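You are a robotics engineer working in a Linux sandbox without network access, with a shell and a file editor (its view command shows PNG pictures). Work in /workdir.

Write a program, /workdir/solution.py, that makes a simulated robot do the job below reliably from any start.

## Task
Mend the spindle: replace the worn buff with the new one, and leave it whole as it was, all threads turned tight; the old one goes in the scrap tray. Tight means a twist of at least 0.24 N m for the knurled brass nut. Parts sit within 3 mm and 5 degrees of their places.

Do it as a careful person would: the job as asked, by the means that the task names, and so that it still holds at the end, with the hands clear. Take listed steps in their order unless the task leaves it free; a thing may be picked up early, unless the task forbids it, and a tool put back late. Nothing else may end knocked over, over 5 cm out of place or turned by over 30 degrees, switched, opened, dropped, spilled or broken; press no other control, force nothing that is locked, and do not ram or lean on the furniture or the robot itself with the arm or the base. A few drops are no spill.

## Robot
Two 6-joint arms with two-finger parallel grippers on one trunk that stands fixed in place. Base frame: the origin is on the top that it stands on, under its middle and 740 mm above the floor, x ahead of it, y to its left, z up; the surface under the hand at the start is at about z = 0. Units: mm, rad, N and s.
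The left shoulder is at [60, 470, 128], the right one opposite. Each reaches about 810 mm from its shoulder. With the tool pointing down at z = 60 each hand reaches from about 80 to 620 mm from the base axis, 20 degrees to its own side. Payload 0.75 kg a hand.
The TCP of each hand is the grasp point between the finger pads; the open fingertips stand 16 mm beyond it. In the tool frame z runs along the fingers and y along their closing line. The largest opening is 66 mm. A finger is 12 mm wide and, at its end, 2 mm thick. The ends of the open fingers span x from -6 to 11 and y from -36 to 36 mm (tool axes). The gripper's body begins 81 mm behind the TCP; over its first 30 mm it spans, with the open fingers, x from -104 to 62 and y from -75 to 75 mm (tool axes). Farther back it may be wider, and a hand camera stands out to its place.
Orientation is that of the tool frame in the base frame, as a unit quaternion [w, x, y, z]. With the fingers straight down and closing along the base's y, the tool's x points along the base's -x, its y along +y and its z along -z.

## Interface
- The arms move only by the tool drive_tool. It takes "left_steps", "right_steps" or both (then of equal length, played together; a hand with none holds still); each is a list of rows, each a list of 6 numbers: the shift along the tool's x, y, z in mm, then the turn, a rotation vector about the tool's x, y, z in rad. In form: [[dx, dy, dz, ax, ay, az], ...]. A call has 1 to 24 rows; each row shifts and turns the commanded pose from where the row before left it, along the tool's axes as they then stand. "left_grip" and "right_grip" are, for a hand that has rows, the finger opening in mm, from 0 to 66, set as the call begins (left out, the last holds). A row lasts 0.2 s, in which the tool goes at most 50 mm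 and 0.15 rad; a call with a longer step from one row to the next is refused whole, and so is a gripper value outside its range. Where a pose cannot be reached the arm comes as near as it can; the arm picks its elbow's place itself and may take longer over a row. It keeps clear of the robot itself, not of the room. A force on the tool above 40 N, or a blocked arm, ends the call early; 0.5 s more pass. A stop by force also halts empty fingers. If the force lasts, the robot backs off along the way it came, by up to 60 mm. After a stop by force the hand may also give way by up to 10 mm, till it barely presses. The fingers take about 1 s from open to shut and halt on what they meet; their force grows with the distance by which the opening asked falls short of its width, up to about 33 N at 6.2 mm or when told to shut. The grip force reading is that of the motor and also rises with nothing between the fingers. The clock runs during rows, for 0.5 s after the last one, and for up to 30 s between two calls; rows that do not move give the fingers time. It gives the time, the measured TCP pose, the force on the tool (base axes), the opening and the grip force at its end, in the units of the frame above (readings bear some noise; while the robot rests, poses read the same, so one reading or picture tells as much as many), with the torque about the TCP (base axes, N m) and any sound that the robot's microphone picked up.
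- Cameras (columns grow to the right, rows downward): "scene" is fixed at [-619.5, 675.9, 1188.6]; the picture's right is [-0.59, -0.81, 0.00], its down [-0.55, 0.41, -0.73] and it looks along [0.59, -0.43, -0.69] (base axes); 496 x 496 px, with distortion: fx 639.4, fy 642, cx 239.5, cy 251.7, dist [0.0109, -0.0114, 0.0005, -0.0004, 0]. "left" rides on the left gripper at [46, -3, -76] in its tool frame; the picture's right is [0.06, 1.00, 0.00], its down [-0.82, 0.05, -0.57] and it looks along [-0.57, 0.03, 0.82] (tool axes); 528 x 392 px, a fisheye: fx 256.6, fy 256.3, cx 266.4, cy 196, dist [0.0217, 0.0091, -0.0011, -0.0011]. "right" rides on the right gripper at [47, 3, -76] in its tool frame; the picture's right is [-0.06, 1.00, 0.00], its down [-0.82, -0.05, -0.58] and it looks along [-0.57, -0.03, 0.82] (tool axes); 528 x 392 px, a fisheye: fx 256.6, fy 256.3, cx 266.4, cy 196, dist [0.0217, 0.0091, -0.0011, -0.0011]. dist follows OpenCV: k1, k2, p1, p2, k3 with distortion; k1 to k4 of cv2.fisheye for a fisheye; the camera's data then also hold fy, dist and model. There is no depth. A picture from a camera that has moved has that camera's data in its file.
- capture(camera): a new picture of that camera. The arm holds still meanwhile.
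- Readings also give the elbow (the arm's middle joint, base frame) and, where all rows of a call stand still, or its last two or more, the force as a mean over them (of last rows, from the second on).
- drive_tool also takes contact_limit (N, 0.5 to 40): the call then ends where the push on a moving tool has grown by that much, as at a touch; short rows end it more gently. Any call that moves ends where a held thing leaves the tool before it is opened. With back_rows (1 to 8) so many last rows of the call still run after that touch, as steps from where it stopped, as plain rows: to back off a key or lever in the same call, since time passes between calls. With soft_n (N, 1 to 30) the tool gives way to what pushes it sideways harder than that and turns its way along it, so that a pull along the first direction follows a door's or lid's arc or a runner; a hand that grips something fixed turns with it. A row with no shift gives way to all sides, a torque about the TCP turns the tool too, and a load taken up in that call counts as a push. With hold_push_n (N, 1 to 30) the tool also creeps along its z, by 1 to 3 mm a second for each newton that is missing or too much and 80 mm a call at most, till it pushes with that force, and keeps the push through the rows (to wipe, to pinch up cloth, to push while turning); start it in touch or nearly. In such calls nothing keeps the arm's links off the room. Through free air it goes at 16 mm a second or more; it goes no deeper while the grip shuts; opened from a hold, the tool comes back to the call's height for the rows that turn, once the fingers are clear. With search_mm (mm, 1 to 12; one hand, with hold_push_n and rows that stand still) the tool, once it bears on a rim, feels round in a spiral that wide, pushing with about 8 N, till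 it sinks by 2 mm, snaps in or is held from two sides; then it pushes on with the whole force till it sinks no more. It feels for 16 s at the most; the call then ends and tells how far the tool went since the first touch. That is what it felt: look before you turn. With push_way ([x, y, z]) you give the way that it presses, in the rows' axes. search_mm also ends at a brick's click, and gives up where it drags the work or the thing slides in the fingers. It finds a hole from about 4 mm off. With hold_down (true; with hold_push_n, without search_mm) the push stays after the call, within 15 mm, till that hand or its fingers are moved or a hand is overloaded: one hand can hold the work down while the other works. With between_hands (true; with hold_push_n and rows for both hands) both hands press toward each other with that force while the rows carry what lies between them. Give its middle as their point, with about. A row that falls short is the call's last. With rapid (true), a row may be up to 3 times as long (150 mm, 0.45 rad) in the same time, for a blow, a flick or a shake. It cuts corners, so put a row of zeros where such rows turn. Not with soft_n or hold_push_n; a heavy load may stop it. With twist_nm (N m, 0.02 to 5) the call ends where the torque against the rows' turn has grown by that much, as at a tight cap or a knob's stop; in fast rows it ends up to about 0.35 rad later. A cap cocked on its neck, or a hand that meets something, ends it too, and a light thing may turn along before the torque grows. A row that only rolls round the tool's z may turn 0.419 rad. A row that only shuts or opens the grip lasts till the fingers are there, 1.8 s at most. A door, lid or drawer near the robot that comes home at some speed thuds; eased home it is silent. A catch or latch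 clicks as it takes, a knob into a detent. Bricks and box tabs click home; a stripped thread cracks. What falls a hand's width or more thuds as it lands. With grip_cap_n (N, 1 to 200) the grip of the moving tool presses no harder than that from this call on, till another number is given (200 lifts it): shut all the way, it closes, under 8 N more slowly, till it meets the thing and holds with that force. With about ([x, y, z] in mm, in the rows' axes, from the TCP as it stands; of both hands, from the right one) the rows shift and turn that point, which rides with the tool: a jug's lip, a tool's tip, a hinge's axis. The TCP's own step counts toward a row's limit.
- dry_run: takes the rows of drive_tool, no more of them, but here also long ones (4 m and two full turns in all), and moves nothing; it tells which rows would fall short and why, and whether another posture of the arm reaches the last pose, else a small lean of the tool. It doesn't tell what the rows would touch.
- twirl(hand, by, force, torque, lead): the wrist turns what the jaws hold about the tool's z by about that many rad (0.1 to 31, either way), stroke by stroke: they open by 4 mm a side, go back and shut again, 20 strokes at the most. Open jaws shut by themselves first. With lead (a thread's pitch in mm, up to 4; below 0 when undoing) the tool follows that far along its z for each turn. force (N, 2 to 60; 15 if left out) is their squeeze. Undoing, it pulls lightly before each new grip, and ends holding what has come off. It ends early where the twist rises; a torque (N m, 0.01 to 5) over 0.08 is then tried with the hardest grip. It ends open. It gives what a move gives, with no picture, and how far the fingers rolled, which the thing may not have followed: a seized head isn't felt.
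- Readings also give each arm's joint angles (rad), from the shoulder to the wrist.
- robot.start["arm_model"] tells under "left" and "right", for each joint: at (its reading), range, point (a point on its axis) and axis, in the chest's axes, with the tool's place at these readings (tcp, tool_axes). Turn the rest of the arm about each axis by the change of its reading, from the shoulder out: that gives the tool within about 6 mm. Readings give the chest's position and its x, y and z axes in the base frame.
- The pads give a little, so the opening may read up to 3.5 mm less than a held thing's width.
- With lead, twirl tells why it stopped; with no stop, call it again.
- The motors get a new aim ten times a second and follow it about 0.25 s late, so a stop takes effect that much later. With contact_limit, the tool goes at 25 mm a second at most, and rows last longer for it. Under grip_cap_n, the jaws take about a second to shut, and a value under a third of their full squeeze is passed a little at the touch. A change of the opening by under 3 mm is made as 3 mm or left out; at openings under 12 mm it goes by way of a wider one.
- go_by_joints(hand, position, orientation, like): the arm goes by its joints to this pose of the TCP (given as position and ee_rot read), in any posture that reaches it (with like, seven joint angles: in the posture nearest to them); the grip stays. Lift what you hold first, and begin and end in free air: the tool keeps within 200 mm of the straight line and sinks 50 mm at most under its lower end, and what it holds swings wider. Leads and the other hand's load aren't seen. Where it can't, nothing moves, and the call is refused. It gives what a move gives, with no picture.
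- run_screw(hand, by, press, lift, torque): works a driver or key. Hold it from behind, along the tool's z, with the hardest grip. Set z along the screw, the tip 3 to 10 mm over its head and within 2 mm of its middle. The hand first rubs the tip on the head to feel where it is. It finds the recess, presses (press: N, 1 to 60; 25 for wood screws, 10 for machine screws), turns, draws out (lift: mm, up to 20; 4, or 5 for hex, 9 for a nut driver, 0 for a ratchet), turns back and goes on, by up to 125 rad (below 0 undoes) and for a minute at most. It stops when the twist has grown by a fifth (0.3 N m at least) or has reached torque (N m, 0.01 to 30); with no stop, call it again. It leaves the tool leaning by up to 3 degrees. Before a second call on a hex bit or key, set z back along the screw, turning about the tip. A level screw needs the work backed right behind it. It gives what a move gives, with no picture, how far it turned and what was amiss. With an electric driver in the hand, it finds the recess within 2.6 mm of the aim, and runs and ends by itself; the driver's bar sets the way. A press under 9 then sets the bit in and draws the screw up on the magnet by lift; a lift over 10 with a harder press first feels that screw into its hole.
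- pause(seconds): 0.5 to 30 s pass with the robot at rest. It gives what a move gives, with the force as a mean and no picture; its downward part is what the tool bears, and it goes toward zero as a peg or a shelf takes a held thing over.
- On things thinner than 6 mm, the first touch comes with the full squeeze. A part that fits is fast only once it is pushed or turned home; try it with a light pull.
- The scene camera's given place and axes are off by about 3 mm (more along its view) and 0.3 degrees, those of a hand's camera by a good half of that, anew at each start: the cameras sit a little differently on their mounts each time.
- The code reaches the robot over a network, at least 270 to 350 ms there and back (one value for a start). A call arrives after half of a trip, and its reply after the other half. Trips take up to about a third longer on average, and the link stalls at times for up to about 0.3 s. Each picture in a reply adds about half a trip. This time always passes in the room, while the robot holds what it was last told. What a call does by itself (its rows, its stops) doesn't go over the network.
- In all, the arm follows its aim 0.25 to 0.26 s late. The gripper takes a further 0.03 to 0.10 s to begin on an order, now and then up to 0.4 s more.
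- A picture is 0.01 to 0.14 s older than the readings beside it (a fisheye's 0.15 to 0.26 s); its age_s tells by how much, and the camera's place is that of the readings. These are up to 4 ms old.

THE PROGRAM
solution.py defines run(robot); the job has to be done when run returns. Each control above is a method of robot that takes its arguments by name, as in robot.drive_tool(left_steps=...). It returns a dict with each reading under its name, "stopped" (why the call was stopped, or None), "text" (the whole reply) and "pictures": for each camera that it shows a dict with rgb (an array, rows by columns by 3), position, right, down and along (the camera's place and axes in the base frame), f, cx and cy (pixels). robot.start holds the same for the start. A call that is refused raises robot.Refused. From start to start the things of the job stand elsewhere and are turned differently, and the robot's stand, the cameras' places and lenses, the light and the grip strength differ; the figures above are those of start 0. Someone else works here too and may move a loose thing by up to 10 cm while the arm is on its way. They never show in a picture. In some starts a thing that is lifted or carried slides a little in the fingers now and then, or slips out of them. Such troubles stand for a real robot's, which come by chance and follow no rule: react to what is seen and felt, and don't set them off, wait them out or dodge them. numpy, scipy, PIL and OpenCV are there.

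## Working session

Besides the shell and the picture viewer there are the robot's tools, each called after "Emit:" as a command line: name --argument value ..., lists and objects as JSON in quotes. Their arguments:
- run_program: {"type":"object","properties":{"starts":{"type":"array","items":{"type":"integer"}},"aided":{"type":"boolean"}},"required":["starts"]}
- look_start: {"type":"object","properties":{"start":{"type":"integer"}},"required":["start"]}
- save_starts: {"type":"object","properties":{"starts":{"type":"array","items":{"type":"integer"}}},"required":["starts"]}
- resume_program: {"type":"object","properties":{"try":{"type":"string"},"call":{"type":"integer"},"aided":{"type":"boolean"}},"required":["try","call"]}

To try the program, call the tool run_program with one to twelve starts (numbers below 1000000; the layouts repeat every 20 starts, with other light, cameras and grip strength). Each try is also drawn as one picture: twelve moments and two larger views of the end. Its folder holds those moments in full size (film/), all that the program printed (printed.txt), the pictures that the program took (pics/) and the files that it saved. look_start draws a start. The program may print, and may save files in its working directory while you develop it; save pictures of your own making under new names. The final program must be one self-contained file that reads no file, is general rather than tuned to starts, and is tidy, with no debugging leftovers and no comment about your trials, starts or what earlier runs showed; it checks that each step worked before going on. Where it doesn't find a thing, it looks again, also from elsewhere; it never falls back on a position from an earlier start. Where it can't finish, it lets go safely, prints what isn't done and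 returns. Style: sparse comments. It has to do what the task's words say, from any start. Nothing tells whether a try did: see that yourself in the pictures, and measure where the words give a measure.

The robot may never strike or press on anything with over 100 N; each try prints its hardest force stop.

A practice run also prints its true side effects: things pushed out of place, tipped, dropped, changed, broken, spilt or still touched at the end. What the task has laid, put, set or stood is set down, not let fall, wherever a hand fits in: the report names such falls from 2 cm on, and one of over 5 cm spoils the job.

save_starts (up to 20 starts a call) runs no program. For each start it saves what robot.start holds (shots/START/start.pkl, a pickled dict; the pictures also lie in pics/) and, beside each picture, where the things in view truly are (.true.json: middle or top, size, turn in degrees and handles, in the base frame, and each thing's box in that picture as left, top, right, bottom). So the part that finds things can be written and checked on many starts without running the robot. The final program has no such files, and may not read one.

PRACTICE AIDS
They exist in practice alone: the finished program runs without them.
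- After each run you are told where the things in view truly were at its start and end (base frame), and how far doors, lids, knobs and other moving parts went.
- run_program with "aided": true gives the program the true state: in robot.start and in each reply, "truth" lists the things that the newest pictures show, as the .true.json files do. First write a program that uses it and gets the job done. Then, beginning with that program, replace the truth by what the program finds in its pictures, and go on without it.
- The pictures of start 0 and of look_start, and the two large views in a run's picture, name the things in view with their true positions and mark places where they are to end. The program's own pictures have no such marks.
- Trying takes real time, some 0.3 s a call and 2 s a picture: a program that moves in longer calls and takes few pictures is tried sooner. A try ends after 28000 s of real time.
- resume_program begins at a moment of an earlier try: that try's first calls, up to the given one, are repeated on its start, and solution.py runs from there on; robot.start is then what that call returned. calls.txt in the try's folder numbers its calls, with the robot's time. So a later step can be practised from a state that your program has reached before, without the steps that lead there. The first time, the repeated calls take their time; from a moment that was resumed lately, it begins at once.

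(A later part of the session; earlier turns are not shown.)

```bash
cd /workdir && head -c 28000 src/e_job.py
```

```text
# ---------------------------------------------------------------- the job

CARRY = SHAFT_TOP + 16
THREAD, LEAD, SWEEP, TIGHT = 10.0, 1.5, 2.8, 0.38
STROKE = LEAD * SWEEP / np.pi
FEELERS = np.vstack([np.zeros((3, 3)), ring_of(1.2)[::4][[0, 3, 1, 4, 2, 5]], ring_of(2.4)[1::3]])
SWINGS = (0.0, 0.5, -0.5, 1.0, -1.0, 1.5, -1.5)


class Job:
    def __init__(self, robot):
        self.robot = robot
        self.arms = self.left, self.right = Arm(robot, "left"), Arm(robot, "right")
        self.stack, self.new = make_parts()
        self.nut, self.worn = self.stack[-1], self.stack[0]
        self.parts = self.stack + [self.new]
        self.spindle = self.foot = self.tray = self.busy = self.first_place = None
        self.nut_home = self.nut.seat
        self.red = tray_cells(View(robot.start["pictures"]["scene"]))
        self.trained, self.clutter, self.steps = [], [], []

    def run(self):
        self.survey()
        self.new.arm, self.worn.arm = self.arms
        upper = self.stack[1:]
        if apart(self.new.place, self.left.shoulder) < NEAREST[self.new.pitch]:
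            self.steps = [(Job.park, self.new)]
        self.steps += [(Job.park, part) for part in upper[::-1]] + [(Job.scrap, self.worn)]
        self.steps += [(Job.mount, part) for part in [self.new] + upper]
        self.finish()

    def finish(self):
        while self.steps:
            self.bring(*self.steps[0])
            self.steps.pop(0)
        mark(self, "tighten")  #dev
        self.tighten(self.nut.arm)
        self.use(None)

    def bring(self, deliver, part):
        """Take a part up and deliver it. One that slips is looked for and taken up again."""
        part.arm = part.arm or self.arm_for(part)
        for _ in range(8):
            mark(self, part.name, deliver.__name__, part.arm.side)  #dev
            try:
                self.fetch(part, deliver is not Job.park)
                if deliver(self, self.busy, part):
                    return
            except Slipped as slip:
                print(slip)
                mark(self, "slipped")  #dev
                self.recover(self.busy, part)
                if deliver is Job.mount and part in self.stack or deliver is Job.scrap and self.in_tray(part):
                    return
        raise Trouble(f"the {part.name} does not stay in the fingers")

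    def arm_for(self, part):
        """The arm nearer the spindle, unless the other one reaches it well and has more room for the part."""
        near, far = sorted(self.arms, key=lambda arm: apart(arm.shoulder, self.foot))
        if apart(far.shoulder, self.foot) > 580:
            return near
        return max((near, far), key=lambda arm: min(self.free_spot(part, (arm, Hold.on(part)))[1], 18))

    def fetch(self, part, proper):
        """Get the part into a hand; if proper, into its own arm's and with its own grip."""
        if part.arm.held is part:  #dev
            return  #dev
        if part in self.stack:
            self.use(part.arm)
            return self.unscrew(part.arm) if part is self.nut else self.draw_off(part.arm, part)
        for _ in range(4):
            self.pick(part)
            if not proper or self.busy is part.arm and part.arm.hold.suits(part):
                return
            self.park(self.busy, part)
        raise Trouble(f"there is no good grip on the {part.name}")

    def recover(self, arm, part):
        """Find a part that has left the fingers, on the shaft or on the table."""
        lost = arm.where() * [1, 1, 0]
        arm.let_go(part.opening)
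        self.use(part.arm)
        z = part.seat + THREAD * (part is self.nut)
        self.travel(part.arm, self.foot + UP * (z + 25), Hold.on(part))
        if self.on_shaft(part.arm, part, z) is None:
            self.find(part.arm, part, lost, 200)
        else:
            self.stack.append(part)

    # ------------------------------------------------------------ finding things

    def survey(self):
        """Look over the table with both hands, and find the spindle, the new buff and the tray."""
        for arm in self.arms:
            arm.sync()
            shots = []
            for heading in (75, 45, 15):
                arm.stand_by(heading)
                shots.append(arm.shoot())
            arm.calibrate([self.robot.start["pictures"][arm.side]] + [picture for picture, _ in shots])
            arm.views = [arm.develop(*shot) for shot in shots]
        self.find_spindle()
        self.find_tray(self.right.views)
        self.find(self.left, self.new, np.array([200.0, 200, 0]), 250, self.left.views)
        self.first_place = self.new.place
        note("survey", self.foot, self.new.place, self.tray)  #dev

    def find_spindle(self):
        bodies, sightings = spindle_bodies(self.stack), []
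        for arm in self.arms:
            for view in chain(arm.views, [] if sightings else self.lookouts(arm, (60, 90, 30))):
                fits = [fit_upright(view, bodies, place, 15) for place in scan(view, bodies, [250, 0, 0], 250)[:3]]
                fit = max(fits, key=lambda f: f.support * (f.count > 600), default=None)
                if fit and fit.support > 0.6 and fit.count > 600:
                    sightings.append((arm, view, fit))
                    break
        if not sightings:
            raise Trouble("the spindle was not found")
        self.foot = np.mean([apply(view.pose, fit.pose[:3, 3]) for _, view, fit in sightings], 0) * [1, 1, 0]
        self.spindle = frame(p=self.foot)
        for arm, view, fit in sightings:
            arm.learn(self.spindle, fit, view.q)

    def find_tray(self, views=()):
        seen = []
        for view in chain(views, self.lookouts(self.right, (75, 45, 15, 90, 60, 30, -10))):
            seen.append(self.right.reckon_again(view))
            self.tray = tray_middle(seen, self.worn.place) if len(seen) >= 3 else None
            if self.tray is not None:
                return
        raise Trouble("the scrap tray was not found")

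    def lookouts(self, arm, headings):
        for heading in headings:
            self.use(arm, train=False)
            self.rise(arm)
            arm.stand_by(heading)
            yield self.view_past_load(arm)

    def close_views(self, arm, around):
        """Pictures from above a stretch of the table, then from farther off."""
        self.use(arm)
        out, far = arm.outward(around), apart(around, arm.shoulder)
        for back, aside in ((120, 0), (60, 90), (60, -90), (200, 0)):
            target = arm.shoulder * [1, 1, 0] + out * np.clip(far - back, 210, 480) + np.cross(UP, out) * aside
            self.travel(arm, target + UP * 240, Hold.pitched(0))
            yield arm.look()
        yield from self.lookouts(arm, (75, 45, 15))

    def find(self, arm, part, around, reach, views=()):
        """Search for a part within reach of a point, in the given pictures and then in new ones of both hands."""
        others = [p.place for p in self.parts if p is not part and p.place is not None] + [self.foot]
        part.place, other = None, self.other(arm)
        for view in chain(map(arm.reckon_again, views), self.close_views(arm, around), self.close_views(other, around)):
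            places = [p for p in scan(view, [(part.shape, frame())], around, reach) if apart(others, p).min() > 35]
            part.place = next((p for p in (self.confirm(view, part, p) for p in places[:8]) if p is not None), None)
            if part.place is not None:
                note("found", part.name, part.place, "off by", part.place - around)  #dev
                return
        raise Trouble(f"the {part.name} was not found")

    def sight(self, arm, view=None):
        """Find the spindle in a picture and learn from it. Gives its pose as the arm reckons from here, or None."""
        view, bodies = view or arm.look(), spindle_bodies(self.stack)
        M, J = arm.expect(self.spindle, arm.q)
        spread = 4 * J @ arm.doubt @ J.T + np.diag([1.5] * 3 + [0.006] * 3) ** 2
        for reach in (0, 8, 30):
            fit = Fit(view, bodies, best_aim(view, bodies, M, reach) if reach else M, spread, M)
            if fit.support > 0.68 or reach == 8 and fit.support > 0.55:
                break
        note("sight", "%.2f/%d" % (fit.support, fit.count), view.pose[:3, :3] @ (apply(fit.pose, UP * 170) - apply(M, UP * 170)), "q45", arm.q[3:5], reach)  #dev
        snap("s", view, bodies, fit.pose)  #dev
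        if fit.support < 0.5 or fit.count < 40:
            return None
        if abs(arm.q[4]) > 0.25:
            arm.learn(self.spindle, fit, arm.q)
        return view.pose @ fit.pose

    def on_shaft(self, arm, part, z, doubt=2.0):
        """The middle of the part's underside, if it is seen on the shaft at about height z; else None."""
        view, bodies = arm.look(), [(part.shape, frame())]
        C = inv(view.pose)
        view.screens.append((SHAFT, C @ self.spindle))
        fits = [Fit(view, bodies, C @ frame(p=self.foot + UP * (z + dz)), spread_in(C, (1, 1, 3), [0.01] * 3),
                    widths=(2, 1.5, 1.2, 1.2)) for dz in doubt * np.array([0, -1, 1, -2, 2])]
        fit = max(fits, key=lambda f: f.support)
        place = apply(view.pose, fit.pose[:3, 3])
        note("on shaft", part.name, "%.2f/%d" % (fit.support, fit.count), place - self.foot, "hand", arm.where() - place, "exp %.1f" % z)  #dev
        snap("n", view, bodies, fit.pose)  #dev
        return place if fit.support > 0.5 else None

    def confirm(self, view, part, place, doubt=10.0):
        """Where the part stands on the table or in the tray, if it does so about at place; else None."""
        fit = fit_upright(view, [(part.shape, frame())], place, doubt)
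        M = view.pose @ fit.pose
        alone = view.share(bare_wood(view) | red_paint(view), apply(M, ring_of(part.radius + 20)))
        note("confirm", part.name, "%.2f/%d wood %.2f" % (fit.support, fit.count, alone), M[:3, 3] - place, "z %.1f tilt %.1f" % (M[2, 3], lean(M[:3, 2])), "tone", np.median(view.lookup(view.hues, view.sees(apply(M, ring_of(part.radius - 6, part.shape.steps[0, 3])))[1]), 0)) if fit.support > 0.4 or doubt < 10 else 0  #dev
        snap("t", view, [(part.shape, frame())], fit.pose)  #dev
        if fit.support < 0.6 or fit.count < 3 * part.radius or alone < 0.4 or lean(M[:3, 2]) > 8:
            return None
        return M[:3, 3]

    def spot(self, arm, part):
        """Look from close by whether a part is still about at its place, and note just where."""
        view, bodies = arm.look(), [(part.shape, frame())]
        place = self.confirm(view, part, part.place, 5)
        if place is None:
            aimed = view.pose @ best_aim(view, bodies, inv(view.pose) @ frame(p=part.place), 30)
            place = self.confirm(view, part, aimed[:3, 3], 8)
        if place is not None:
            part.place = place
        return place is not None

    def view_past_load(self, arm, view=None):
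        view = view or arm.look()
        if arm.held:
            shape = arm.held.shape
            rims = np.vstack([ring_of(r, z) for r, z in shape.rings])
            view.screen(shape, inv(arm.mount) @ along(arm.hold.axis, arm.hold.point), rims)
        return view

    def check_hold(self, arm):
        """Measure how the part sits in the fingers. Gives the picture, with the part as a thing in the way."""
        view, part = arm.look(), arm.held
        fit = fit_held(view, part, arm.mount, arm.hold, min(1, (arm.gap + 3) / part.width) if part.soft else 1)
        T = arm.mount @ fit.pose
        note("held", part.name, "%.2f/%d" % (fit.support, fit.count), T[:3, 3] - arm.hold.point, np.degrees(np.cross(arm.hold.axis, T[:3, 2])), "gap", arm.gap)  #dev
        snap("h", view, [(part.shape, frame())], fit.pose)  #dev
        if fit.support > 0.5:
            arm.hold = arm.hold.but(point=T[:3, 3], axis=T[:3, 2])
        elif part.soft and fit.support < 0.3:
            arm.held = None
            raise Slipped(f"the {part.name} is no longer in the fingers")
        return self.view_past_load(arm, view)

    def in_tray(self, part):
        return part.place is not None and apart(part.place, self.tray) < 60

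    # ------------------------------------------------------------ room on the table

    def heights(self, arms, part):
        """How high things other than part may stand on each cell. What has not been seen bare counts as tall."""
        views = [arm.reckon_again(view) for arm in arms for view in arm.views]
        bare = np.any([view.cells(bare_wood(view)) for view in views], 0) | (apart(TABLE, self.first_place) < 70)
        bare = cv2.morphologyEx(bare.astype(np.uint8), cv2.MORPH_CLOSE, np.ones((3, 3), np.uint8)) > 0
        heights = np.where(bare, 0, 280.0)
        for middle, radius in [(self.foot, 110), (self.tray, 135)] + [(arm.shoulder, 200) for arm in self.arms]:
            heights[~bare & (apart(TABLE, middle) < radius)] = TRAY_RIM
        things = [(place, 50, TRAY_RIM) for place in self.clutter + [self.tray]] + [(self.foot, 8, SHAFT_TOP)]
        things += [(self.foot, p.radius, p.seat + p.height) for p in self.stack]
        things += [(p.place, p.radius, p.height) for p in self.parts if p is not part and p.place is not None]
        for middle, radius, height in things:
            heights = np.maximum(heights, height * (apart(TABLE, middle) < radius))
        return heights

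    def room(self, heights, arm, part, hold, places):
        """How far the open hand stays from other things, when it is about the part at each of the places."""
        out = unit((places - arm.shoulder) * [1, 1, 0]) @ rot(UP * hold.swing).T
        aside, room = np.cross(UP, out), np.inf
        for *middle, radius in hand_balls(part.opening):
            d = middle - hold.point
            under = places + out * (d @ np.cross([0, 1, 0], hold.axis)) + aside * d[1]
            clear = distance_from(heights > max(d @ hold.axis - radius - 5, 0))
            room = np.minimum(room, at_cells(clear, under) - radius)
        return room

    def free_spot(self, part, *hands):
        """A place on bare table that each of these arms can serve with its hold, and the room there."""
        heights, cells = self.heights({arm for arm, _ in hands}, part), TABLE.reshape(-1, 3)
        far = np.array([apart(cells, arm.shoulder) for arm, _ in hands])
        room = [at_cells(distance_from(heights > 0), cells) - max(part.radius, 30) - 5]
        room += [self.room(heights, arm, part, hold, cells) for arm, hold in hands]
        room += [apart(cells, p.place) - part.radius - 45 for p in self.parts if p is not part and p.place is not None]
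        room += [far.min(0) - NEAREST[part.pitch] - 15, apart(cells, self.foot) - part.radius - 90, cells[:, 0]]
        room = np.min(room, 0)
        merit = 4 * np.minimum(room, 22) - apart(cells, self.foot) / 4 - far[-1] / 20
        usable = np.flatnonzero((room > 0) & (far.max(0) < 680))
        for k in usable[np.argsort(-merit[usable])][::3]:
            if all(arm.solve(hold, cells[k] + UP * (CARRY + 12)) is not None for arm, hold in hands):
                note("spot", hands[0][0].side, cells[k], "room %.0f" % room[k])  #dev
                return cells[k], room[k]
        return None, 0

    def best_hold(self, arm, part):
        """The way to grip a part on the table that has room and keeps nearest to the part's own; None if none has."""
        heights, ways = self.heights([arm], part), []
        for pitch in PADS:
            for swing in SWINGS:
                hold = Hold.on(part, pitch, swing)
                room = self.room(heights, arm, part, hold, part.place)
                if pitch <= max(part.pitch, 20) and room > -25:
                    ways.append((max(0, 8 - room) + 5 * abs(swing) + 9 * (pitch != part.pitch), len(ways), hold))
        for cost, _, hold in sorted(ways):
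            if arm.can_take(hold, part.place + UP * (CARRY + 5), part.place + UP * 45, part.place - UP * 5):
                note("way", arm.side, "%.0f deg" % (180 - lean(hold.axis)), hold.swing, "cost %.0f" % cost)  #dev
                return hold
        return None

    # ------------------------------------------------------------ getting about

    def other(self, arm):
        return self.right if arm is self.left else self.left

    def use(self, arm, train=True):
        """Send the other arm out of the way. An arm's first use begins with a few looks at the spindle."""
        if self.busy not in (None, arm):
            self.rise(self.busy)
            self.busy.stand_by()
        self.busy = arm
        if arm and train and arm not in self.trained:
            self.trained.append(arm)
            for back, z, pitch in ((120, 280, 10), (90, 135, 35), (50, 215, 20)):
                target = self.foot - back * arm.outward(self.foot) + UP * z
                holds = [Hold.pitched(p) for p in range(pitch, 60, 8)]
                arm.move(target, hold=next((h for h in holds if arm.solve(h, target + UP * 15) is not None), holds[-1]))
                arm.views.append(arm.look())
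                self.sight(arm, arm.views[-1])

    def rise(self, arm):
        for _ in range(3):
            if arm.where()[2] < CARRY - 5:
                arm.move(np.r_[arm.where()[:2], CARRY])

    def travel(self, arm, target, hold=None):
        """Go to target: straight if it is near by, else up, across and down."""
        hold, here = hold or arm.hold, arm.where()
        high = max(target[2], here[2])
        if apart(here, target) > 60 or hold.axis @ arm.hold.axis < 0.98 or hold.swing != arm.hold.swing:
            self.rise(arm)
            high = max(target[2], CARRY)
        for _ in range(3):
            if arm.move(np.r_[target[:2], high], hold=hold):
                break
        if high > target[2] + 1 and apart(arm.where(), target) < 25:
            arm.move(target)

    # ------------------------------------------------------------ on the table

    def pick(self, part):
        """Take a part from the table, with its own arm if that can get at it."""
        for _ in range(6):
            for arm in (part.arm, self.other(part.arm)):
                self.use(arm)
                hold = self.best_hold(arm, part)
                if hold:
                    break
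            else:
                raise Trouble(f"neither hand can get at the {part.name}")
            self.travel(arm, part.place + UP * 45, hold)
            arm.grip(part.opening)
            if not self.close_in(arm, part):
                self.find(arm, part, part.place, 150, [arm.look()])
            elif arm.take_hold(part):
                part.place = None
                arm.move(arm.where() + UP * 25, pace=8)
                return self.check_hold(arm)
            else:
                arm.let_go(part.opening)
        raise Trouble(f"the {part.name} could not be gripped")

    def close_in(self, arm, part):
        for height, pace in ((18, 12), (0, 8)):
            if not self.spot(arm, part):
                return False
            arm.move(part.place + UP * height, pace=pace)
        arm.settle(part.place, 1.5, 1.0, 2)
        state(arm, part.place, "at")  #dev
        return True

    def lower(self, arm, target):
        """Go down till the held part is at target or rests. Gives how far above target it stopped."""
        for depth in (0, 2):
            arm.move(target - UP * depth, pace=5, learn=False)
            state(arm, target, "lowered")  #dev
            if arm.where()[2] < target[2] + 3:
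                break
        return arm.where()[2] - target[2]

    def set_down(self, arm, part, spot):
        """Lower the part from above onto a spot and let go. False if something is in the way."""
        arm.move(spot + UP * 15, pace=12)
        self.check_hold(arm)
        if self.lower(arm, spot) > 9:
            return False
        part.place = arm.where()
        arm.let_go(part.opening)
        arm.move(arm.where() + UP * 45, pace=12)
        return True

    def park(self, arm, part):
        for _ in range(5):
            spot, _ = self.free_spot(part, (arm, arm.hold.swung(0)), (part.arm, Hold.on(part)))
            if spot is None:
                break
            self.travel(arm, spot + UP * CARRY, arm.hold.swung(0))
            view = self.check_hold(arm)
            near = apart(TABLE, spot) < part.radius + 20
            taken = near & view.cells(~bare_wood(view))
            note("spot seen", (near & view.cells(~view.mask)).sum(), "of", near.sum(), "taken", taken.sum())  #dev
            snap("f", view, [(part.shape, frame())], inv(view.pose) @ frame(p=spot))  #dev
            if taken.sum() < 0.1 * near.sum() + 10 and self.set_down(arm, part, spot):
                if not self.spot(arm, part):
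                    self.find(arm, part, part.place, 150)
                return True
            self.clutter.append(TABLE[taken].mean(0) if taken.any() else spot)
        raise Trouble(f"there is no clear place for the {part.name}")

    def tray_moved(self):
        """Whether the fixed camera shows red about the tray where it has shown none before."""
        red = tray_cells(View(self.robot.capture(camera="scene")["pictures"]["scene"]))
        strays = red & (distance_from(self.red) > 8) & (apart(TABLE, self.tray) < 250)
        note("tray", red.sum(), "before", self.red.sum(), "strays", strays.sum())  #dev
        self.red |= red
        return strays.sum() > 25

    def scrap(self, arm, part):
        for _ in range(5):
            spot = self.tray + UP * TRAY_FLOOR
            holds = (arm.hold.swung(swing) for swing in sorted(SWINGS, key=lambda s: (s < 0, abs(s))))
            hold = next((h for h in holds if arm.can_take(h, spot + UP * CARRY, spot - UP * 8)), None)
            if hold is None:
                raise Trouble("the scrap tray is out of reach")
            self.travel(arm, spot + UP * 50, hold)
            if not self.tray_moved() and self.set_down(arm, part, spot):
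                if not self.spot(arm, part) or self.tray_moved():
                    self.find(arm, part, part.place, 150)
                    self.find_tray()
                return self.in_tray(part)
            self.find_tray()
        raise Trouble(f"the {part.name} could not be put into the tray")

    # ------------------------------------------------------------ on the shaft

    def draw_off(self, arm, part):
        self.travel(arm, self.foot + UP * (CARRY - 3), Hold.on(part))
        arm.grip(part.opening)
        self.sight(arm)
        for _ in range(4):
            arm.move(self.foot + UP * (part.seat + 18), pace=15)
            seen = self.sight(arm)
            seat = apply(self.spindle if seen is None else seen, UP * part.seat)
            arm.move(seat, pace=8)
            arm.settle(seat, 1.5, 1.0, 2)
            state(arm, seat, "at")  #dev
            if arm.take_hold(part):
                self.stack.pop()
                if self.lift_off(arm, seat):
                    return self.check_hold(arm)
                self.lower(arm, seat)
                self.stack.append(part)
            arm.let_go(part.opening)
        raise Trouble(f"the {part.name} does not come off")

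    def lift_off(self, arm, seat):
        """Draw the held part up along the shaft. False if it sticks."""
        way = seat + UP * 18, self.foot + UP * max(SHAFT_TOP - 10, seat[2] + 18), self.foot + UP * CARRY
        arm.move(*way, pace=8, learn=False)
        state(arm, self.foot, "lifted")  #dev
        if "force" not in arm.stop:
            self.rise(arm)
        return arm.where()[2] > SHAFT_TOP + 6

    def sight_tip(self, arm, part, side):
        """Look past the held part at the shaft's tip. Gives the posture and the tip's place in the camera."""
        aside = np.cross(UP, arm.outward(self.foot)) * side * (part.radius + 16)
        self.travel(arm, self.foot + aside + UP * CARRY, arm.hold.swung(0))
        view = self.check_hold(arm)
        seen = self.sight(arm, view)
        if seen is None:
            return []
        C = inv(view.pose)
        fit = Fit(view, TIP, C @ seen, spread_in(C, (0.7, 0.7, 0.05), [0.0003] * 3), widths=(2, 1.5, 1.2))
        tip = apply(fit.pose if fit.support > 0.6 else C @ seen, UP * SHAFT_TOP)
        note("tip", "%.2f" % fit.support, apply(view.pose, tip) - apply(seen, UP * SHAFT_TOP), apply(arm.pose() @ arm.mount, tip) - self.foot)  #dev
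        snap("p", view, TIP, fit.pose)  #dev
        return [(arm.q, tip)]

    def find_shaft(self, arm, part):
        """Bring the bore down onto the shaft; after a miss, look again and try close by. None if the grip is askew."""
        side = 1 if np.cross(arm.outward(self.foot), arm.where() - self.foot)[2] > 0 else -1
        sightings = []
        for k, aside in enumerate(FEELERS):
            sightings += self.sight_tip(arm, part, side * (-1) ** k)
            if not arm.hold.suits(part):
                return None
            tips = [apply(arm.pose(q) @ arm.mount, tip) for q, tip in sightings] or [self.foot + UP * SHAFT_TOP]
            tip = np.mean(tips, 0)
            arm.move(tip + aside + UP * 11, pace=12)
            arm.poise(tip + aside - UP, 6)
            state(arm, tip, "hover")  #dev
            depth = tip[2] - arm.dip(tip[2] - 3.5)
            state(arm, tip, "  dip")  #dev
            if 0.3 < depth < 2.5:
                depth = tip[2] - arm.dip(tip[2] - 5.5)
                state(arm, tip, "  dip")  #dev
            if depth >= 2.5:
                return tip
            arm.dip(tip[2] + 8)
        raise Trouble(f"the {part.name} does not go onto the shaft")

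    def mount(self, arm, part):
        """Put the held part on the shaft: on its seat or, for the nut, on the start of the thread."""
        tip = self.find_shaft(arm, part)
        if tip is None:
            self.park(arm, part)
            return False
        z = part.seat + THREAD * (part is self.nut)
        if part is self.nut:
            arm.dip(tip[2] - 5.5)
        elif self.lower(arm, tip + UP * (z - SHAFT_TOP)) > 15:
            raise Trouble(f"the {part.name} does not go down to its seat")
        arm.let_go(part.opening)
        arm.move(arm.where() + UP * 15, pace=8, hold=Hold.on(part))
        place = self.on_shaft(arm, part, z)
        if place is None:
            raise Slipped(f"the {part.name} is not on the shaft")
        self.stack.append(part)
        if abs(place[2] - z) > 3:
            raise Trouble(f"the {part.name} does not sit on its seat")
        return True

    # ------------------------------------------------------------ the nut

    def regrip_nut(self, arm, roll, z):
        """Open, wind the wrist to roll and centre the fingers on the nut, whose underside is about at z."""
        nut, arm.held = self.nut, None
        arm.roll(roll - arm.wound(), nut.opening - 6)
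        arm.hold = Hold.on(nut).but(roll=arm.q[5])
        place = self.on_shaft(arm, nut, z)
        place = self.foot + UP * z if place is None else place
        arm.settle(place, 1.2, 1.2, 2)
        return place[2]

    def unscrew(self, arm):
        nut = self.nut
        self.travel(arm, self.foot + UP * (CARRY - 3), Hold.on(nut))
        arm.grip(nut.opening - 6)
        self.sight(arm)
        z = nut.seat + THREAD * nut.loose
        arm.move(self.foot + UP * z, pace=8)
        for stroke in range(14):
            z = self.regrip_nut(arm, SWEEP, z)
            if not stroke and not nut.loose:
                self.nut_home = z
            z += STROKE
            arm.roll(-2 * SWEEP, 0)
            state(arm, self.foot, "stroke")  #dev
            if z > self.nut_home + THREAD - 3:
                if arm.slide(7) > 2 and arm.slide(7) > 2:
                    break
                state(arm, self.foot, "  pulled")  #dev
                arm.send([arm.rest()])
        else:
            raise Trouble("the nut does not come off")
        arm.held, nut.loose = self.stack.pop(), True
        arm.slide(CARRY - arm.where()[2])
        arm.roll(-arm.wound())
        arm.hold = Hold.on(nut)
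        self.check_hold(arm)

    def tig
```

```bash
cd /workdir && tail -c 1600 src/e_job.py; echo ------; cat dev/build.py; echo ------; cat dev/exp.py; echo -----; cat dev/sum.py; cat dev/sub.py; ls dev
```

```text
2])
        arm.roll(-arm.wound())
        arm.hold = Hold.on(nut)
        self.check_hold(arm)

    def tighten(self, arm):
        """Run the nut down in a light grip, then turn it in a firm one till the twist has risen."""
        z, met = self.nut_home + THREAD, False
        self.travel(arm, self.foot + UP * z, Hold.on(self.nut))
        for _ in range(20):
            z = self.regrip_nut(arm, -SWEEP, z)
            if z < self.nut_home + (2 if met else 0.7):
                arm.grip(0, grip_cap_n=200)
                arm.roll(3.5, step=0.15, twist_nm=TIGHT)
                state(arm, self.foot, "firm " + arm.stop[:60])  #dev
                if "torque" in arm.stop:
                    break
            elif met:
                arm.grip(0, grip_cap_n=200)
                arm.roll(-0.3)
                met = False
            else:
                arm.grip(0, grip_cap_n=8)
                if z > self.nut_home + THREAD - 1.2:
                    arm.send([arm.rest(arm.dipped(arm.where()[2] - 3))])
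                met = not arm.roll(2 * SWEEP, twist_nm=0.15)
                state(arm, self.foot, "stroke " + arm.stop[:60])  #dev
                z = max(z - STROKE, self.nut_home)
        else:
            raise Trouble("the nut does not come tight")
        arm.roll(-arm.wound(), self.nut.opening)
        arm.hold = Hold.on(self.nut)
        place = self.on_shaft(arm, self.nut, self.nut_home)
        if place is None or abs(place[2] - self.nut_home) > 1.5:
            raise Trouble("the nut is tight, but does not bear on the flange")


def run(robot):
    Job(robot).run()
------
import glob,sys,re,os
code=''.join(open(f).read() for f in sorted(glob.glob('/workdir/src/*.py')))
open('/workdir/dev/core.py','w').write(code+'\nfrom rec import note, snap, state, mark\n')
if 'final' in sys.argv:
    open('/workdir/solution.py','w').write(''.join(l for l in code.splitlines(True) if not l.rstrip().endswith('#dev')))
else:
    a=sys.argv[1:]
    if a and not os.path.exists(f'/workdir/runs/{a[0]}/state_{a[1]}.pkl'): os.system(f'python3 /workdir/dev/freeze.py {a[0]} {a[1]}')
    open('/workdir/solution.py','w').write(f'''import sys; sys.path.insert(0,'/workdir/dev')
import rec
def run(robot):
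    rec.guarded(robot,{a[0] if a else None!r},{int(a[1]) if a else 0},{a[2] if a[2:] else None!r})
''')
------
from core import *
from rec import note, state, snap, mark
def fresh(a):
    a.lag=np.array([DROOP+FRICTION,DROOP-FRICTION])
def lift1(j):
    a=j.left; p=j.parts[3]; fresh(a); s=j.foot+UP*p.seat
    state(a,s,'open')
    a.grip(0,grip_cap_n=10); state(a,s,'cap10'); note(a.reply['left_gripper_force'])
    j.check_hold(a,p)
    for k in range(8):
        a.slide(4,4); state(a,s,'up')
    j.check_hold(a,p)
def reshape(j):
    st,new=make_parts()
    for p,q in zip(j.parts,st+[new]):
        for k in ('shape','radius','width','height','opening','tips','pitch','soft'): setattr(p,k,getattr(q,k))
def steps(a,s,zs,tag='up'):
    for z in zs:
        q=a.solve(a.hold,s+UP*z,a.q); way=np.sign(a.solve(a.hold,s+UP*(z+(1 if zs[-1]>zs[0] else -1)),q)-q)*[0,1,1,0,1,0]
        ok=a.send([a.rest(q)+way*a.load(q)*(a.lag[0]-a.lag[1])/2]); state(a,s,tag+' %d'%z)
        if not ok: break
def lift2(j):
    reshape(j); a=j.left; p=j.parts[3]; fresh(a); s=j.foot+UP*p.seat
    a.grip(0,grip_cap_n=10); state(a,s,'cap10'); note(a.reply['left_gripper_force'])
    j.check_hold(a,p)
    steps(a,s,range(3,72,4))
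    j.check_hold(a,p)
def squash(j,a,p):
    v=a.look(); C=inv(a.mount); M=C@along(a.hold.axis,a.hold.point); R=[]
    for sy in np.arange(.86,1.001,.01):
        b=[(p.shape,np.diag([1,sy,1,1.]))]
        f=Fit(v,b,best_aim(v,b,M,10),spread_in(C,(3,1,3),(.03,.12,.03)),widths=(4,3,2,1.5,1.2)); R.append((f.support,sy,f,b))
    R.sort(key=lambda r:-r[0]); f=R[0][2]; T=a.mount@f.pose
    note('squash',[np.round(r[:2],2) for r in R[:4]],T[:3,3]-a.hold.point,np.degrees(np.cross(a.hold.axis,T[:3,2])),'gap',a.gap,'gf',a.reply[a.side+'_gripper_force'])
def lift3(j):
    reshape(j); a=j.left; p=j.parts[3]; fresh(a); s=j.foot+UP*p.seat
    a.grip(0,grip_cap_n=2); state(a,s,'cap2'); squash(j,a,p)
    a.grip(0); state(a,s,'cap2'); squash(j,a,p)
    steps(a,s,range(3,72,6))
    squash(j,a,p)
    for c in (1.5,3,4,5,2):
        a.grip(0,grip_cap_n=c); note('cap',c); squash(j,a,p)
def ins(j,a,p,offs):
    o=a.outward(j.foot); t=np.cross(UP,o)
    for k,(x,y) in enumerate(offs):
        a.move(j.foot+UP*(SHAFT_TOP+8),pace=8)
        if k%3==0: j.sight(a,j.check_hold(a,p))
        a.poise(j.foot+o*x+t*y+UP*(SHAFT_TOP-1),5)
        state(a,j.foot,'hover %s %s'%(x,y))
        for z in (173,170,167):
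            a.dip(z); state(a,j.foot,'  dip %d'%z)
        a.dip(180)
def ins1(j):
    reshape(j); a=j.left; p=j.parts[3]; a.held=p; j.stack=j.stack[:3]
    ins(j,a,p,[(0,0),(0,0),(.7,0),(0,.7),(-1.2,0),(0,-1.2),(2,0)])
import rec
def tn():
    t=[t for t in rec.REC.truth if 'nut' in t['name']]
    return {k:t[0][k] for k in t[0] if k not in ('name','size','box')} if t else None
def nut1(j):
    a=j.left; nut=j.nut; fresh(a)
    tip=j.find_shaft(a,nut)
    a.dip(tip[2]-6); state(a,tip,'pressed')
    a.roll(SWEEP); state(a,j.foot,'half turn')
    z=172
    for k in range(9):
        z=j.regrip_nut(a,-SWEEP,z); note(tn()); 
        a.grip(0,grip_cap_n=8)
        if k<2: a.send([a.rest(a.dipped(a.where()[2]-3))])
        ok=a.roll(2*SWEEP,twist_nm=.2); state(a,j.foot,'stroke %d'%k); z-=STROKE
        if not ok or z<161: break
    j.regrip_nut(a,-1,max(z,162)); note(tn())
def nut2(j):
    a=j.left
    a.grip(0,grip_cap_n=200); state(a,j.foot,'grip'); note(a.reply['left_gripper_force'])
    for sgn,n in ((-1,14),(1,30)):
      for k in range(n):
        a.roll(sgn*.02); m=a.reply['left_moment'][2]; q=a.q[5]; txt=''
        if k%2: a.shoot(); txt=tn()['yaw']
        note(k,'Mz',m,'q6 %.3f'%q,'lag %.3f'%offset(a.command,a.chain(a.q)[0])[5],'gap',a.gap,txt)
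def nut3(j):
    a=j.left
    for sgn,n in ((1,40),(-1,16)):
      for k in range(n):
        a.roll(sgn*.04); m=a.reply['left_moment'][2]; q=a.q[5]; txt=''
        if k%2: a.shoot(); txt=tn()['yaw']
        note(k,'Mz',m,'q6 %.3f'%q,'gap',a.gap,txt)
-----
import sys,re,glob,numpy as np
for d in sorted(glob.glob('/workdir/runs/'+sys.argv[1]+'*')):
    out=[]; 
    for l in open(d+'/trace.txt'):
        m=re.match(r'\[(\d+) (\d+)s\] (.*)',l)
        if not m: continue
        n,t=m[1],m[3]
        if t.startswith('=='):
            w=t.split(); out.append(' '+(w[1][:3]+w[-2][0].upper()+w[-1][0] if len(w)>2 else w[1].upper()+'@'+n))
        elif t.startswith('hover'): out.append('+')
        elif t.startswith('found') and out: out.append('[found@%s %s]'%(n,np.array(t.split('off by')[1].strip(' []').split(),float).round().astype(int)))
        elif t.startswith('way') and ' 0.0 ' not in t: out.append('[%s]'%t[4:])
        elif t.lstrip().startswith('#') and 'dry_run' not in t and 'torque grew' not in t: out.append('[#%s %s]'%(n,re.sub(r'.*hand\): |drive_tool|None|\s+',' ',t)[:45].strip()))
        elif t.startswith(('FAILED','REFUSED')): out.append(' @%s %s'%(n,t[:200]))
        elif t.startswith('firm'): out.append('F' if 'torque' in t or 'stopped' in t else 'f')
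        elif t.startswith('stroke'): out.append('!' if 'stopped' in t else '.')
        elif t.startswith('END'): out.append(' END %ss'%m[2])
        elif t.startswith('tray') and int(t.split()[-1])>10: out.append('[strays %s]'%t.split()[-1])
        elif t.startswith('spot seen') and int(t.split()[-1])>15: out.append('[taken@%s %s]'%(n,t.split()[-1]))
        m=re.match(r'held (.*?) (\d\.\d+)/\d+ \[(.*?)\] \[(.*?)\] gap (.*)',t)
        if m:
            p=np.array(m[3].split(),float); a=np.array(m[4].split(),float)
            if np.abs(p).max()>3 or np.abs(a).max()>6 or float(m[2])<.55: out.append('[h@%s s%s %dmm %ddeg]'%(n,m[2],np.abs(p).max(),np.abs(a).max()))
    print(d[14:]+':'+''.join(out))
A,B,C,D,J=['/workdir/src/'+n for n in ('a_base.py','b_things.py','c_vision.py','d_arm.py','e_job.py')]
def sub(f,a,b):
    s=open(f).read(); assert s.count(a)==1,(f,a,s.count(a)); open(f,'w').write(s.replace(a,b))
def swap(f,start,end,new):
    s=open(f).read(); assert s.count(start)==1,(start,s.count(start)); i=s.index(start); k=s.index(end,i+len(start)); open(f,'w').write(s[:i]+new+s[k:])
__pycache__
build.py
cal.py
core.py
exp.py
fit0.py
freeze.py
geo.py
harvest.py
held.py
ins.py
kin.py
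lagdata.py
mont.py
rec.py
rig0.py
rp.py
show.py
sub.py
sum.py
t1.py
t10.py
t11.py
t12.py
t13.py
t14.py
t15.py
t16.py
t17.py
t18.py
t19.py
t2.py
t20.py
t3.py
t4.py
t5.py
t6.py
t7.py
t8.py
t9.py
x.py
```

```bash
cd /workdir && python3 dev/sum.py 022; cat dev/rec.py; tail -5 runs/022_start2/trace.txt | cut -c1-300; tail -8 runs/022_start5/trace.txt | cut -c1-300
```

```text
022_start0: nutPr....... flaPr burPr spaPr bruPr worSr newMl+ bruMr+ spaMr+++++ burMr++ flaMr+++ nutMr+ TIGHTEN@418......!F END 942s
022_start17: newPl nutPr....... flaPr burPr spaPr bruPr worSr newMl++ bruMr+ spaMr+++++ burMr+++ flaMr++ nutMr++ TIGHTEN@468......!F END 1054s
022_start2: newPl[found@44 [-1  1  4]] nutPl....... flaPl burPl spaPl bruPl worSr @178 FAILED Trouble('the left hand cannot reach [296. -82. 192.]') [('run', 1518), ('run', 954), ('finish', 958), ('bring', 970), ('fetch', 993), ('use', 1231), ('rise', 1246), ('move', 779)]
022_start5: newPl[left 42 deg 1.5 cost 8] @38 FAILED Trouble('the left hand cannot reach [170. 185. 192.]') [('run', 1518), ('run', 954), ('finish', 958), ('bring', 971), ('park', 1319), ('travel', 1256), ('move', 779)]
022_start6: nutPl....... flaPl burPl spaPl bruPl[h@146 s0.76 3mm 0deg] worSr newMl+ bruMl++ spaMl+++++ burMl+ flaMl[h@355 s0.88 4mm 0deg]+ nutMl+ TIGHTEN@397......!F END 933s
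022_start9: nutPl....... flaPl burPr[h@110 s0.57 4mm 0deg] spaPl bruPr worSr newMl+ bruMr[found@224 [-81  20   0]][right 20 deg -0.5 cost 2][h@239 s0.71 8mm 18deg] bruMr+ spaMl+++ burMr+ flaMl+ nutMl+ TIGHTEN@397......!F END 935s
"""dev-only recorder: wraps the robot, logs calls, saves fit overlays and states"""
import pickle, numpy as np, cv2, os, time, shutil, io
np.set_printoptions(suppress=True,precision=2,linewidth=220)
class Rec:
    def __init__(s,robot,replay=None,first=0):
        s.old=[]; s.first=first
        s._r=robot; s.start=robot.start
        if replay:
            s.start,old=pickle.load(open(f'/workdir/runs/{replay[0]}/calls.pkl','rb')); s.old=old[:replay[1]-first]
        s.Refused=robot.Refused; s.calls=[]; s.f=open('trace.txt','w'); s.truth=s.start.get('truth'); s.clock=0
        global REC; REC=s
    def count(s): return s.first+len(s.calls)
    def __getattr__(s,name):
        def f(**k):
            try:
                if len(s.calls)<len(s.old):
                    n,_,r=s.old[len(s.calls)]
                    assert n==name,('replay differs',len(s.calls),n,name)
                    if isinstance(r,str): raise s.Refused(r)
                else: r=getattr(s._r,name)(**k)
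            except s.Refused as e:
                s.calls.append((name,k,e)); log('REFUSED',name,e); raise
            s.calls.append((name,k,r))
            if r.get('truth') and name=='capture':
                s.truth=r['truth']
                with open('truth.txt','a') as g: print(s.count(),'; '.join('%s %s t%s'%(t['name'].split()[-1] if 'worn' not in t['name'] else 'worn',[int(c) for c in t['centre']],t['tilt']) for t in s.truth if 'centre' in t),file=g)
            s.clock=r.get('clock',s.clock)
            extra=[l for l in r['text'].split('\n') if not l.startswith(('left_','right_','chest','clock','taken','stops so far','left joints allow','right joints allow','stopped in'))]
            if r.get('stopped') or extra and extra!=['every row is in reach']: log('  #',name,str(r.get('stopped'))[:90],str(extra)[:250])
            return r
        return f
    def save(s):
        s.f.flush(); pickle.dump((s.start,[(n,k,r if isinstance(r,dict) else str(r)) for n,k,r in s.calls]),open('calls.pkl','wb'))
REC=None; JOB=None
def log(*a):
    print(f'[{REC.count()} {REC.clock:.0f}s]',*a,file=REC.f); REC.f.flush()
def overlay(view,bodies,M,sc=2,crop=True,col=None):
    P,uv,n=view.outline(M,bodies)
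    im=cv2.resize(view.rgb[...,::-1],None,fx=sc,fy=sc,interpolation=cv2.INTER_CUBIC)
    if len(uv):
        miss,c=view.nearest_edges(uv,n,1.2)
        for p,ok in zip(uv,(np.abs(miss)<.9)&(c>4)):
            cv2.circle(im,tuple(int(v) for v in np.round((p+.5)*sc-.5)),1,(0,255,0) if ok else (255,0,255),-1)
        if crop:
            lo=np.maximum((uv.min(0)-25)*sc,0).astype(int); hi=((uv.max(0)+25)*sc).astype(int); im=im[lo[1]:hi[1],lo[0]:hi[0]]
    return im
def shot(tag,view,bodies,M,**k):
    os.makedirs('ov',exist_ok=True); cv2.imwrite(f'ov/{REC.count():04d}_{tag}.jpg',overlay(view,bodies,M,**k))
note=log
def snap(tag,view,bodies,M):
    if len(REC.calls)>=len(REC.old): shot(tag,view,bodies,M)
def state(a,s,tag=''):
    import core
    r=a.reply; k=a.side; M=a.pose(); o=a.outward(a.where()); B=np.array([o,np.cross(core.UP,o),core.UP])
    log(tag,B@(a.where()-s),'tilt',np.degrees(B@M[:3,:3]@a.hold.axis)[:2].round(1),'gap',r[k+'_finger_gap'],'F',(B@r.get(k+'_mean force',r[k+'_wrist_force'])).round(0),'M',B@r[k+'_moment'],'q6 %.2f'%a.q[5])
class P(pickle.Pickler):
    def persistent_id(s,o):
        return 'robot' if isinstance(o,Rec) else None
    def reducer_override(s,o):
        if type(o).__name__=='View':
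            return object.__new__,(type(o),),{k:v for k,v in vars(o).items() if k not in ('tones','floats','ridges','hues')}
        return NotImplemented
def freeze(job,path):
    with open(path,'wb') as f: P(f).dump(job)
def thaw(run,n,robot):
    class U(pickle.Unpickler):
        def persistent_load(s,i): return robot
    return U(open(f'/workdir/runs/{run}/state_{n}.pkl','rb')).load()
def mark(job,*a):
    log('==',*a)
    if len(REC.calls)>=len(REC.old): freeze(job,f'state_{REC.count()}.pkl')
def entry(job,fn,d='/workdir/dev'):
    if fn:
        g={}; exec(compile(open(d+'/exp.py').read(),'exp.py','exec'),g); g[fn](job)
    else: job.finish()
def guarded(robot,base,n,fn):
    import traceback, core
    for f in ('core.py','exp.py'): shutil.copy('/workdir/dev/'+f,f)
    open('plan.txt','w').write(repr((base,n,fn)))
    robot=Rec(robot,None,n)
    try:
        if base: job=thaw(base,n,robot); entry(job,fn)
        else: core.run(robot)
        log('END')
        if base: freeze(job,f'state_{robot.count()}.pkl')
    except Exception as e:
        log('FAILED',repr(e),[(f.name,f.lineno) for f in traceback.extract_tb(e.__traceback__)][1:]); print('FAILED',repr(e))
        try: robot.capture(camera='scene')
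        except Exception: pass
    finally: robot.save()
[173 364s] lowered [3.29 0.13 3.  ] tilt [-0.6  0.1] gap 36.1 F [ 4. -0.  0.] M [-0.04 -0.2   0.02] q6 -0.00
[174 366s] lowered [2.41 0.18 2.51] tilt [-0.8 -0.1] gap 36.1 F [-2. -1. -0.] M [-0.04 -0.17 -0.02] q6 0.00
[178 371s] confirm brush 0.68/414 wood 1.00 [ 0.32  0.64 -0.62] z 1.9 tilt 0.7 tone [-0.61  0.24 -0.13]
[178 371s] == worn buff scrap right
[178 371s] FAILED Trouble('the left hand cannot reach [296. -82. 192.]') [('run', 1518), ('run', 954), ('finish', 958), ('bring', 970), ('fetch', 993), ('use', 1231), ('rise', 1246), ('move', 779)]
[30 55s] confirm new buff 0.17/245 wood 1.00 [ 2.11  2.03 -5.29] z 0.8 tilt 1.0 tone [ 0.25 -0.14  0.24]
[30 55s] confirm new buff 0.92/215 wood 0.64 [ 1.95  1.47 -2.1 ] z 0.0 tilt 0.2 tone [ 0.36 -0.15  0.25]
[32 58s] confirm new buff 0.84/296 wood 0.47 [-0.14  0.05 -0.27] z -0.2 tilt 0.4 tone [ 0.33 -0.15  0.26]
[34 62s] at [ 1.18 -0.75 -0.06] tilt [-0.2  0.3] gap 62.1 F [-1. -0. -1.] M [-0.04 -0.08  0.03] q6 2.56
[35 64s] grip new buff 37.1 32.2
[37 67s] held new buff 0.81/253 [-0.6  -0.06  0.86] [ 0.04  0.38 -0.04] gap 37.1
[37 67s] spot left [170. 185.   0.] room 22
[38 71s] FAILED Trouble('the left hand cannot reach [170. 185. 192.]') [('run', 1518), ('run', 954), ('finish', 958), ('bring', 971), ('park', 1319), ('travel', 1256), ('move', 779)]
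```

```bash
cd /workdir && cat dev/ins.py; python3 dev/ins.py 022 | cut -c1-200 | head -70
```

```text
import sys,re,glob,numpy as np,collections
R=collections.defaultdict(list)
for d in sorted(sum([glob.glob('/workdir/runs/'+a+'*') for a in sys.argv[1:]],[])):
    part=None
    for l in open(d+'/trace.txt'):
        t=l.split('] ',1)[-1]
        v=lambda k=0: np.array(re.findall(r'\[(.*?)\]',t)[k].split(),float)
        if t.startswith('=='):
            part=t.split()[1] if ' mount ' in t else None
            if part: R[part].append([d[-7:].split('t')[-1]+t.split()[-1][0]])
        elif part and t.startswith('tip'): tz=v(1)[2]
        elif part and t.startswith('hover'): h=v(); first=True
        elif part and t.startswith('  dip') and first:
            first=False; e=v(); R[part][-1].append('(%.1f,%.1f)%s'%(h[0]-np.radians(0),h[1],'IN' if e[2]<-1.5 else '%+.1f'%e[2]))
        elif part and t.startswith('on shaft'): R[part][-1].append('tz%.1f seat%+.1f'%(tz-176,v()[2]-float(t.split()[-1])))
for p,rows in R.items():
    print(p)
    for r in rows: print('  ',' '.join(r))
new
   0l (-0.7,0.2)IN tz1.2 seat+0.4
   17l (0.1,0.2)+0.6 (-0.3,0.1)-0.9 tz0.9 seat+0.1
   6l (-0.3,0.3)IN tz0.0 seat+0.3
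   9l (-0.8,-0.5)IN tz1.0 seat+0.0
brush
   0r (-0.6,-0.3)IN tz-0.1 seat-0.2
   17r (-0.7,-0.5)IN tz0.1 seat-0.3
   6l (-2.1,-0.1)+0.0 (-0.9,-0.3)IN tz0.3 seat+0.1
   9r
   9r (-0.6,0.4)-1.1 tz0.6 seat-0.1
spacer
   0r (-0.7,-0.3)+1.8 (-0.6,0.2)+2.2 (-0.6,0.4)+1.4 (-0.3,-1.3)+1.7 (-1.4,0.9)IN tz-0.8 seat+0.6
   17r (-0.7,0.2)+1.1 (-1.0,-0.2)+1.1 (-0.7,-0.2)+1.4 (0.5,-1.0)+1.4 (-1.4,1.2)IN tz-0.4 seat+0.5
   6l (-0.4,-0.1)+1.4 (-1.0,0.1)-0.3 (-0.8,-0.3)+1.4 (-0.1,1.0)+1.4 (-1.4,-1.1)IN tz-0.5 seat+0.7
   9l (-1.3,-0.2)+1.9 (-0.6,-0.1)+2.2 (-0.9,-0.0)IN tz-1.3 seat+0.9
burnisher
   0r (-0.1,0.0)+2.2 (-0.8,-0.2)IN tz-1.0 seat+0.4
   17r (-0.3,0.1)+2.1 (-0.9,-0.1)+1.8 (-0.9,0.3)IN tz-0.6 seat+0.4
   6l (-0.5,0.1)IN tz-1.0 seat+0.9
   9r (-0.8,0.4)IN tz-0.2 seat+0.5
flange
   0r (-0.2,0.3)+0.4 (0.3,-0.1)+0.8 (-0.3,-0.3)IN tz0.4 seat+1.0
   17r (-0.1,0.1)+0.6 (-0.6,-0.5)IN tz0.1 seat+1.1
   6l (-2.2,0.2)IN tz0.5 seat+1.0
   9l (-1.1,0.1)IN tz-0.3 seat+1.3
nut
   0r (-0.8,-0.4)IN tz-0.5 seat+0.8
   17r (0.6,0.4)-0.4 (-0.7,0.4)IN tz0.5 seat+0.7
   6l (-0.9,0.2)IN tz0.3 seat+0.4
   9l (-0.3,0.2)IN tz1.0 seat+0.3
```

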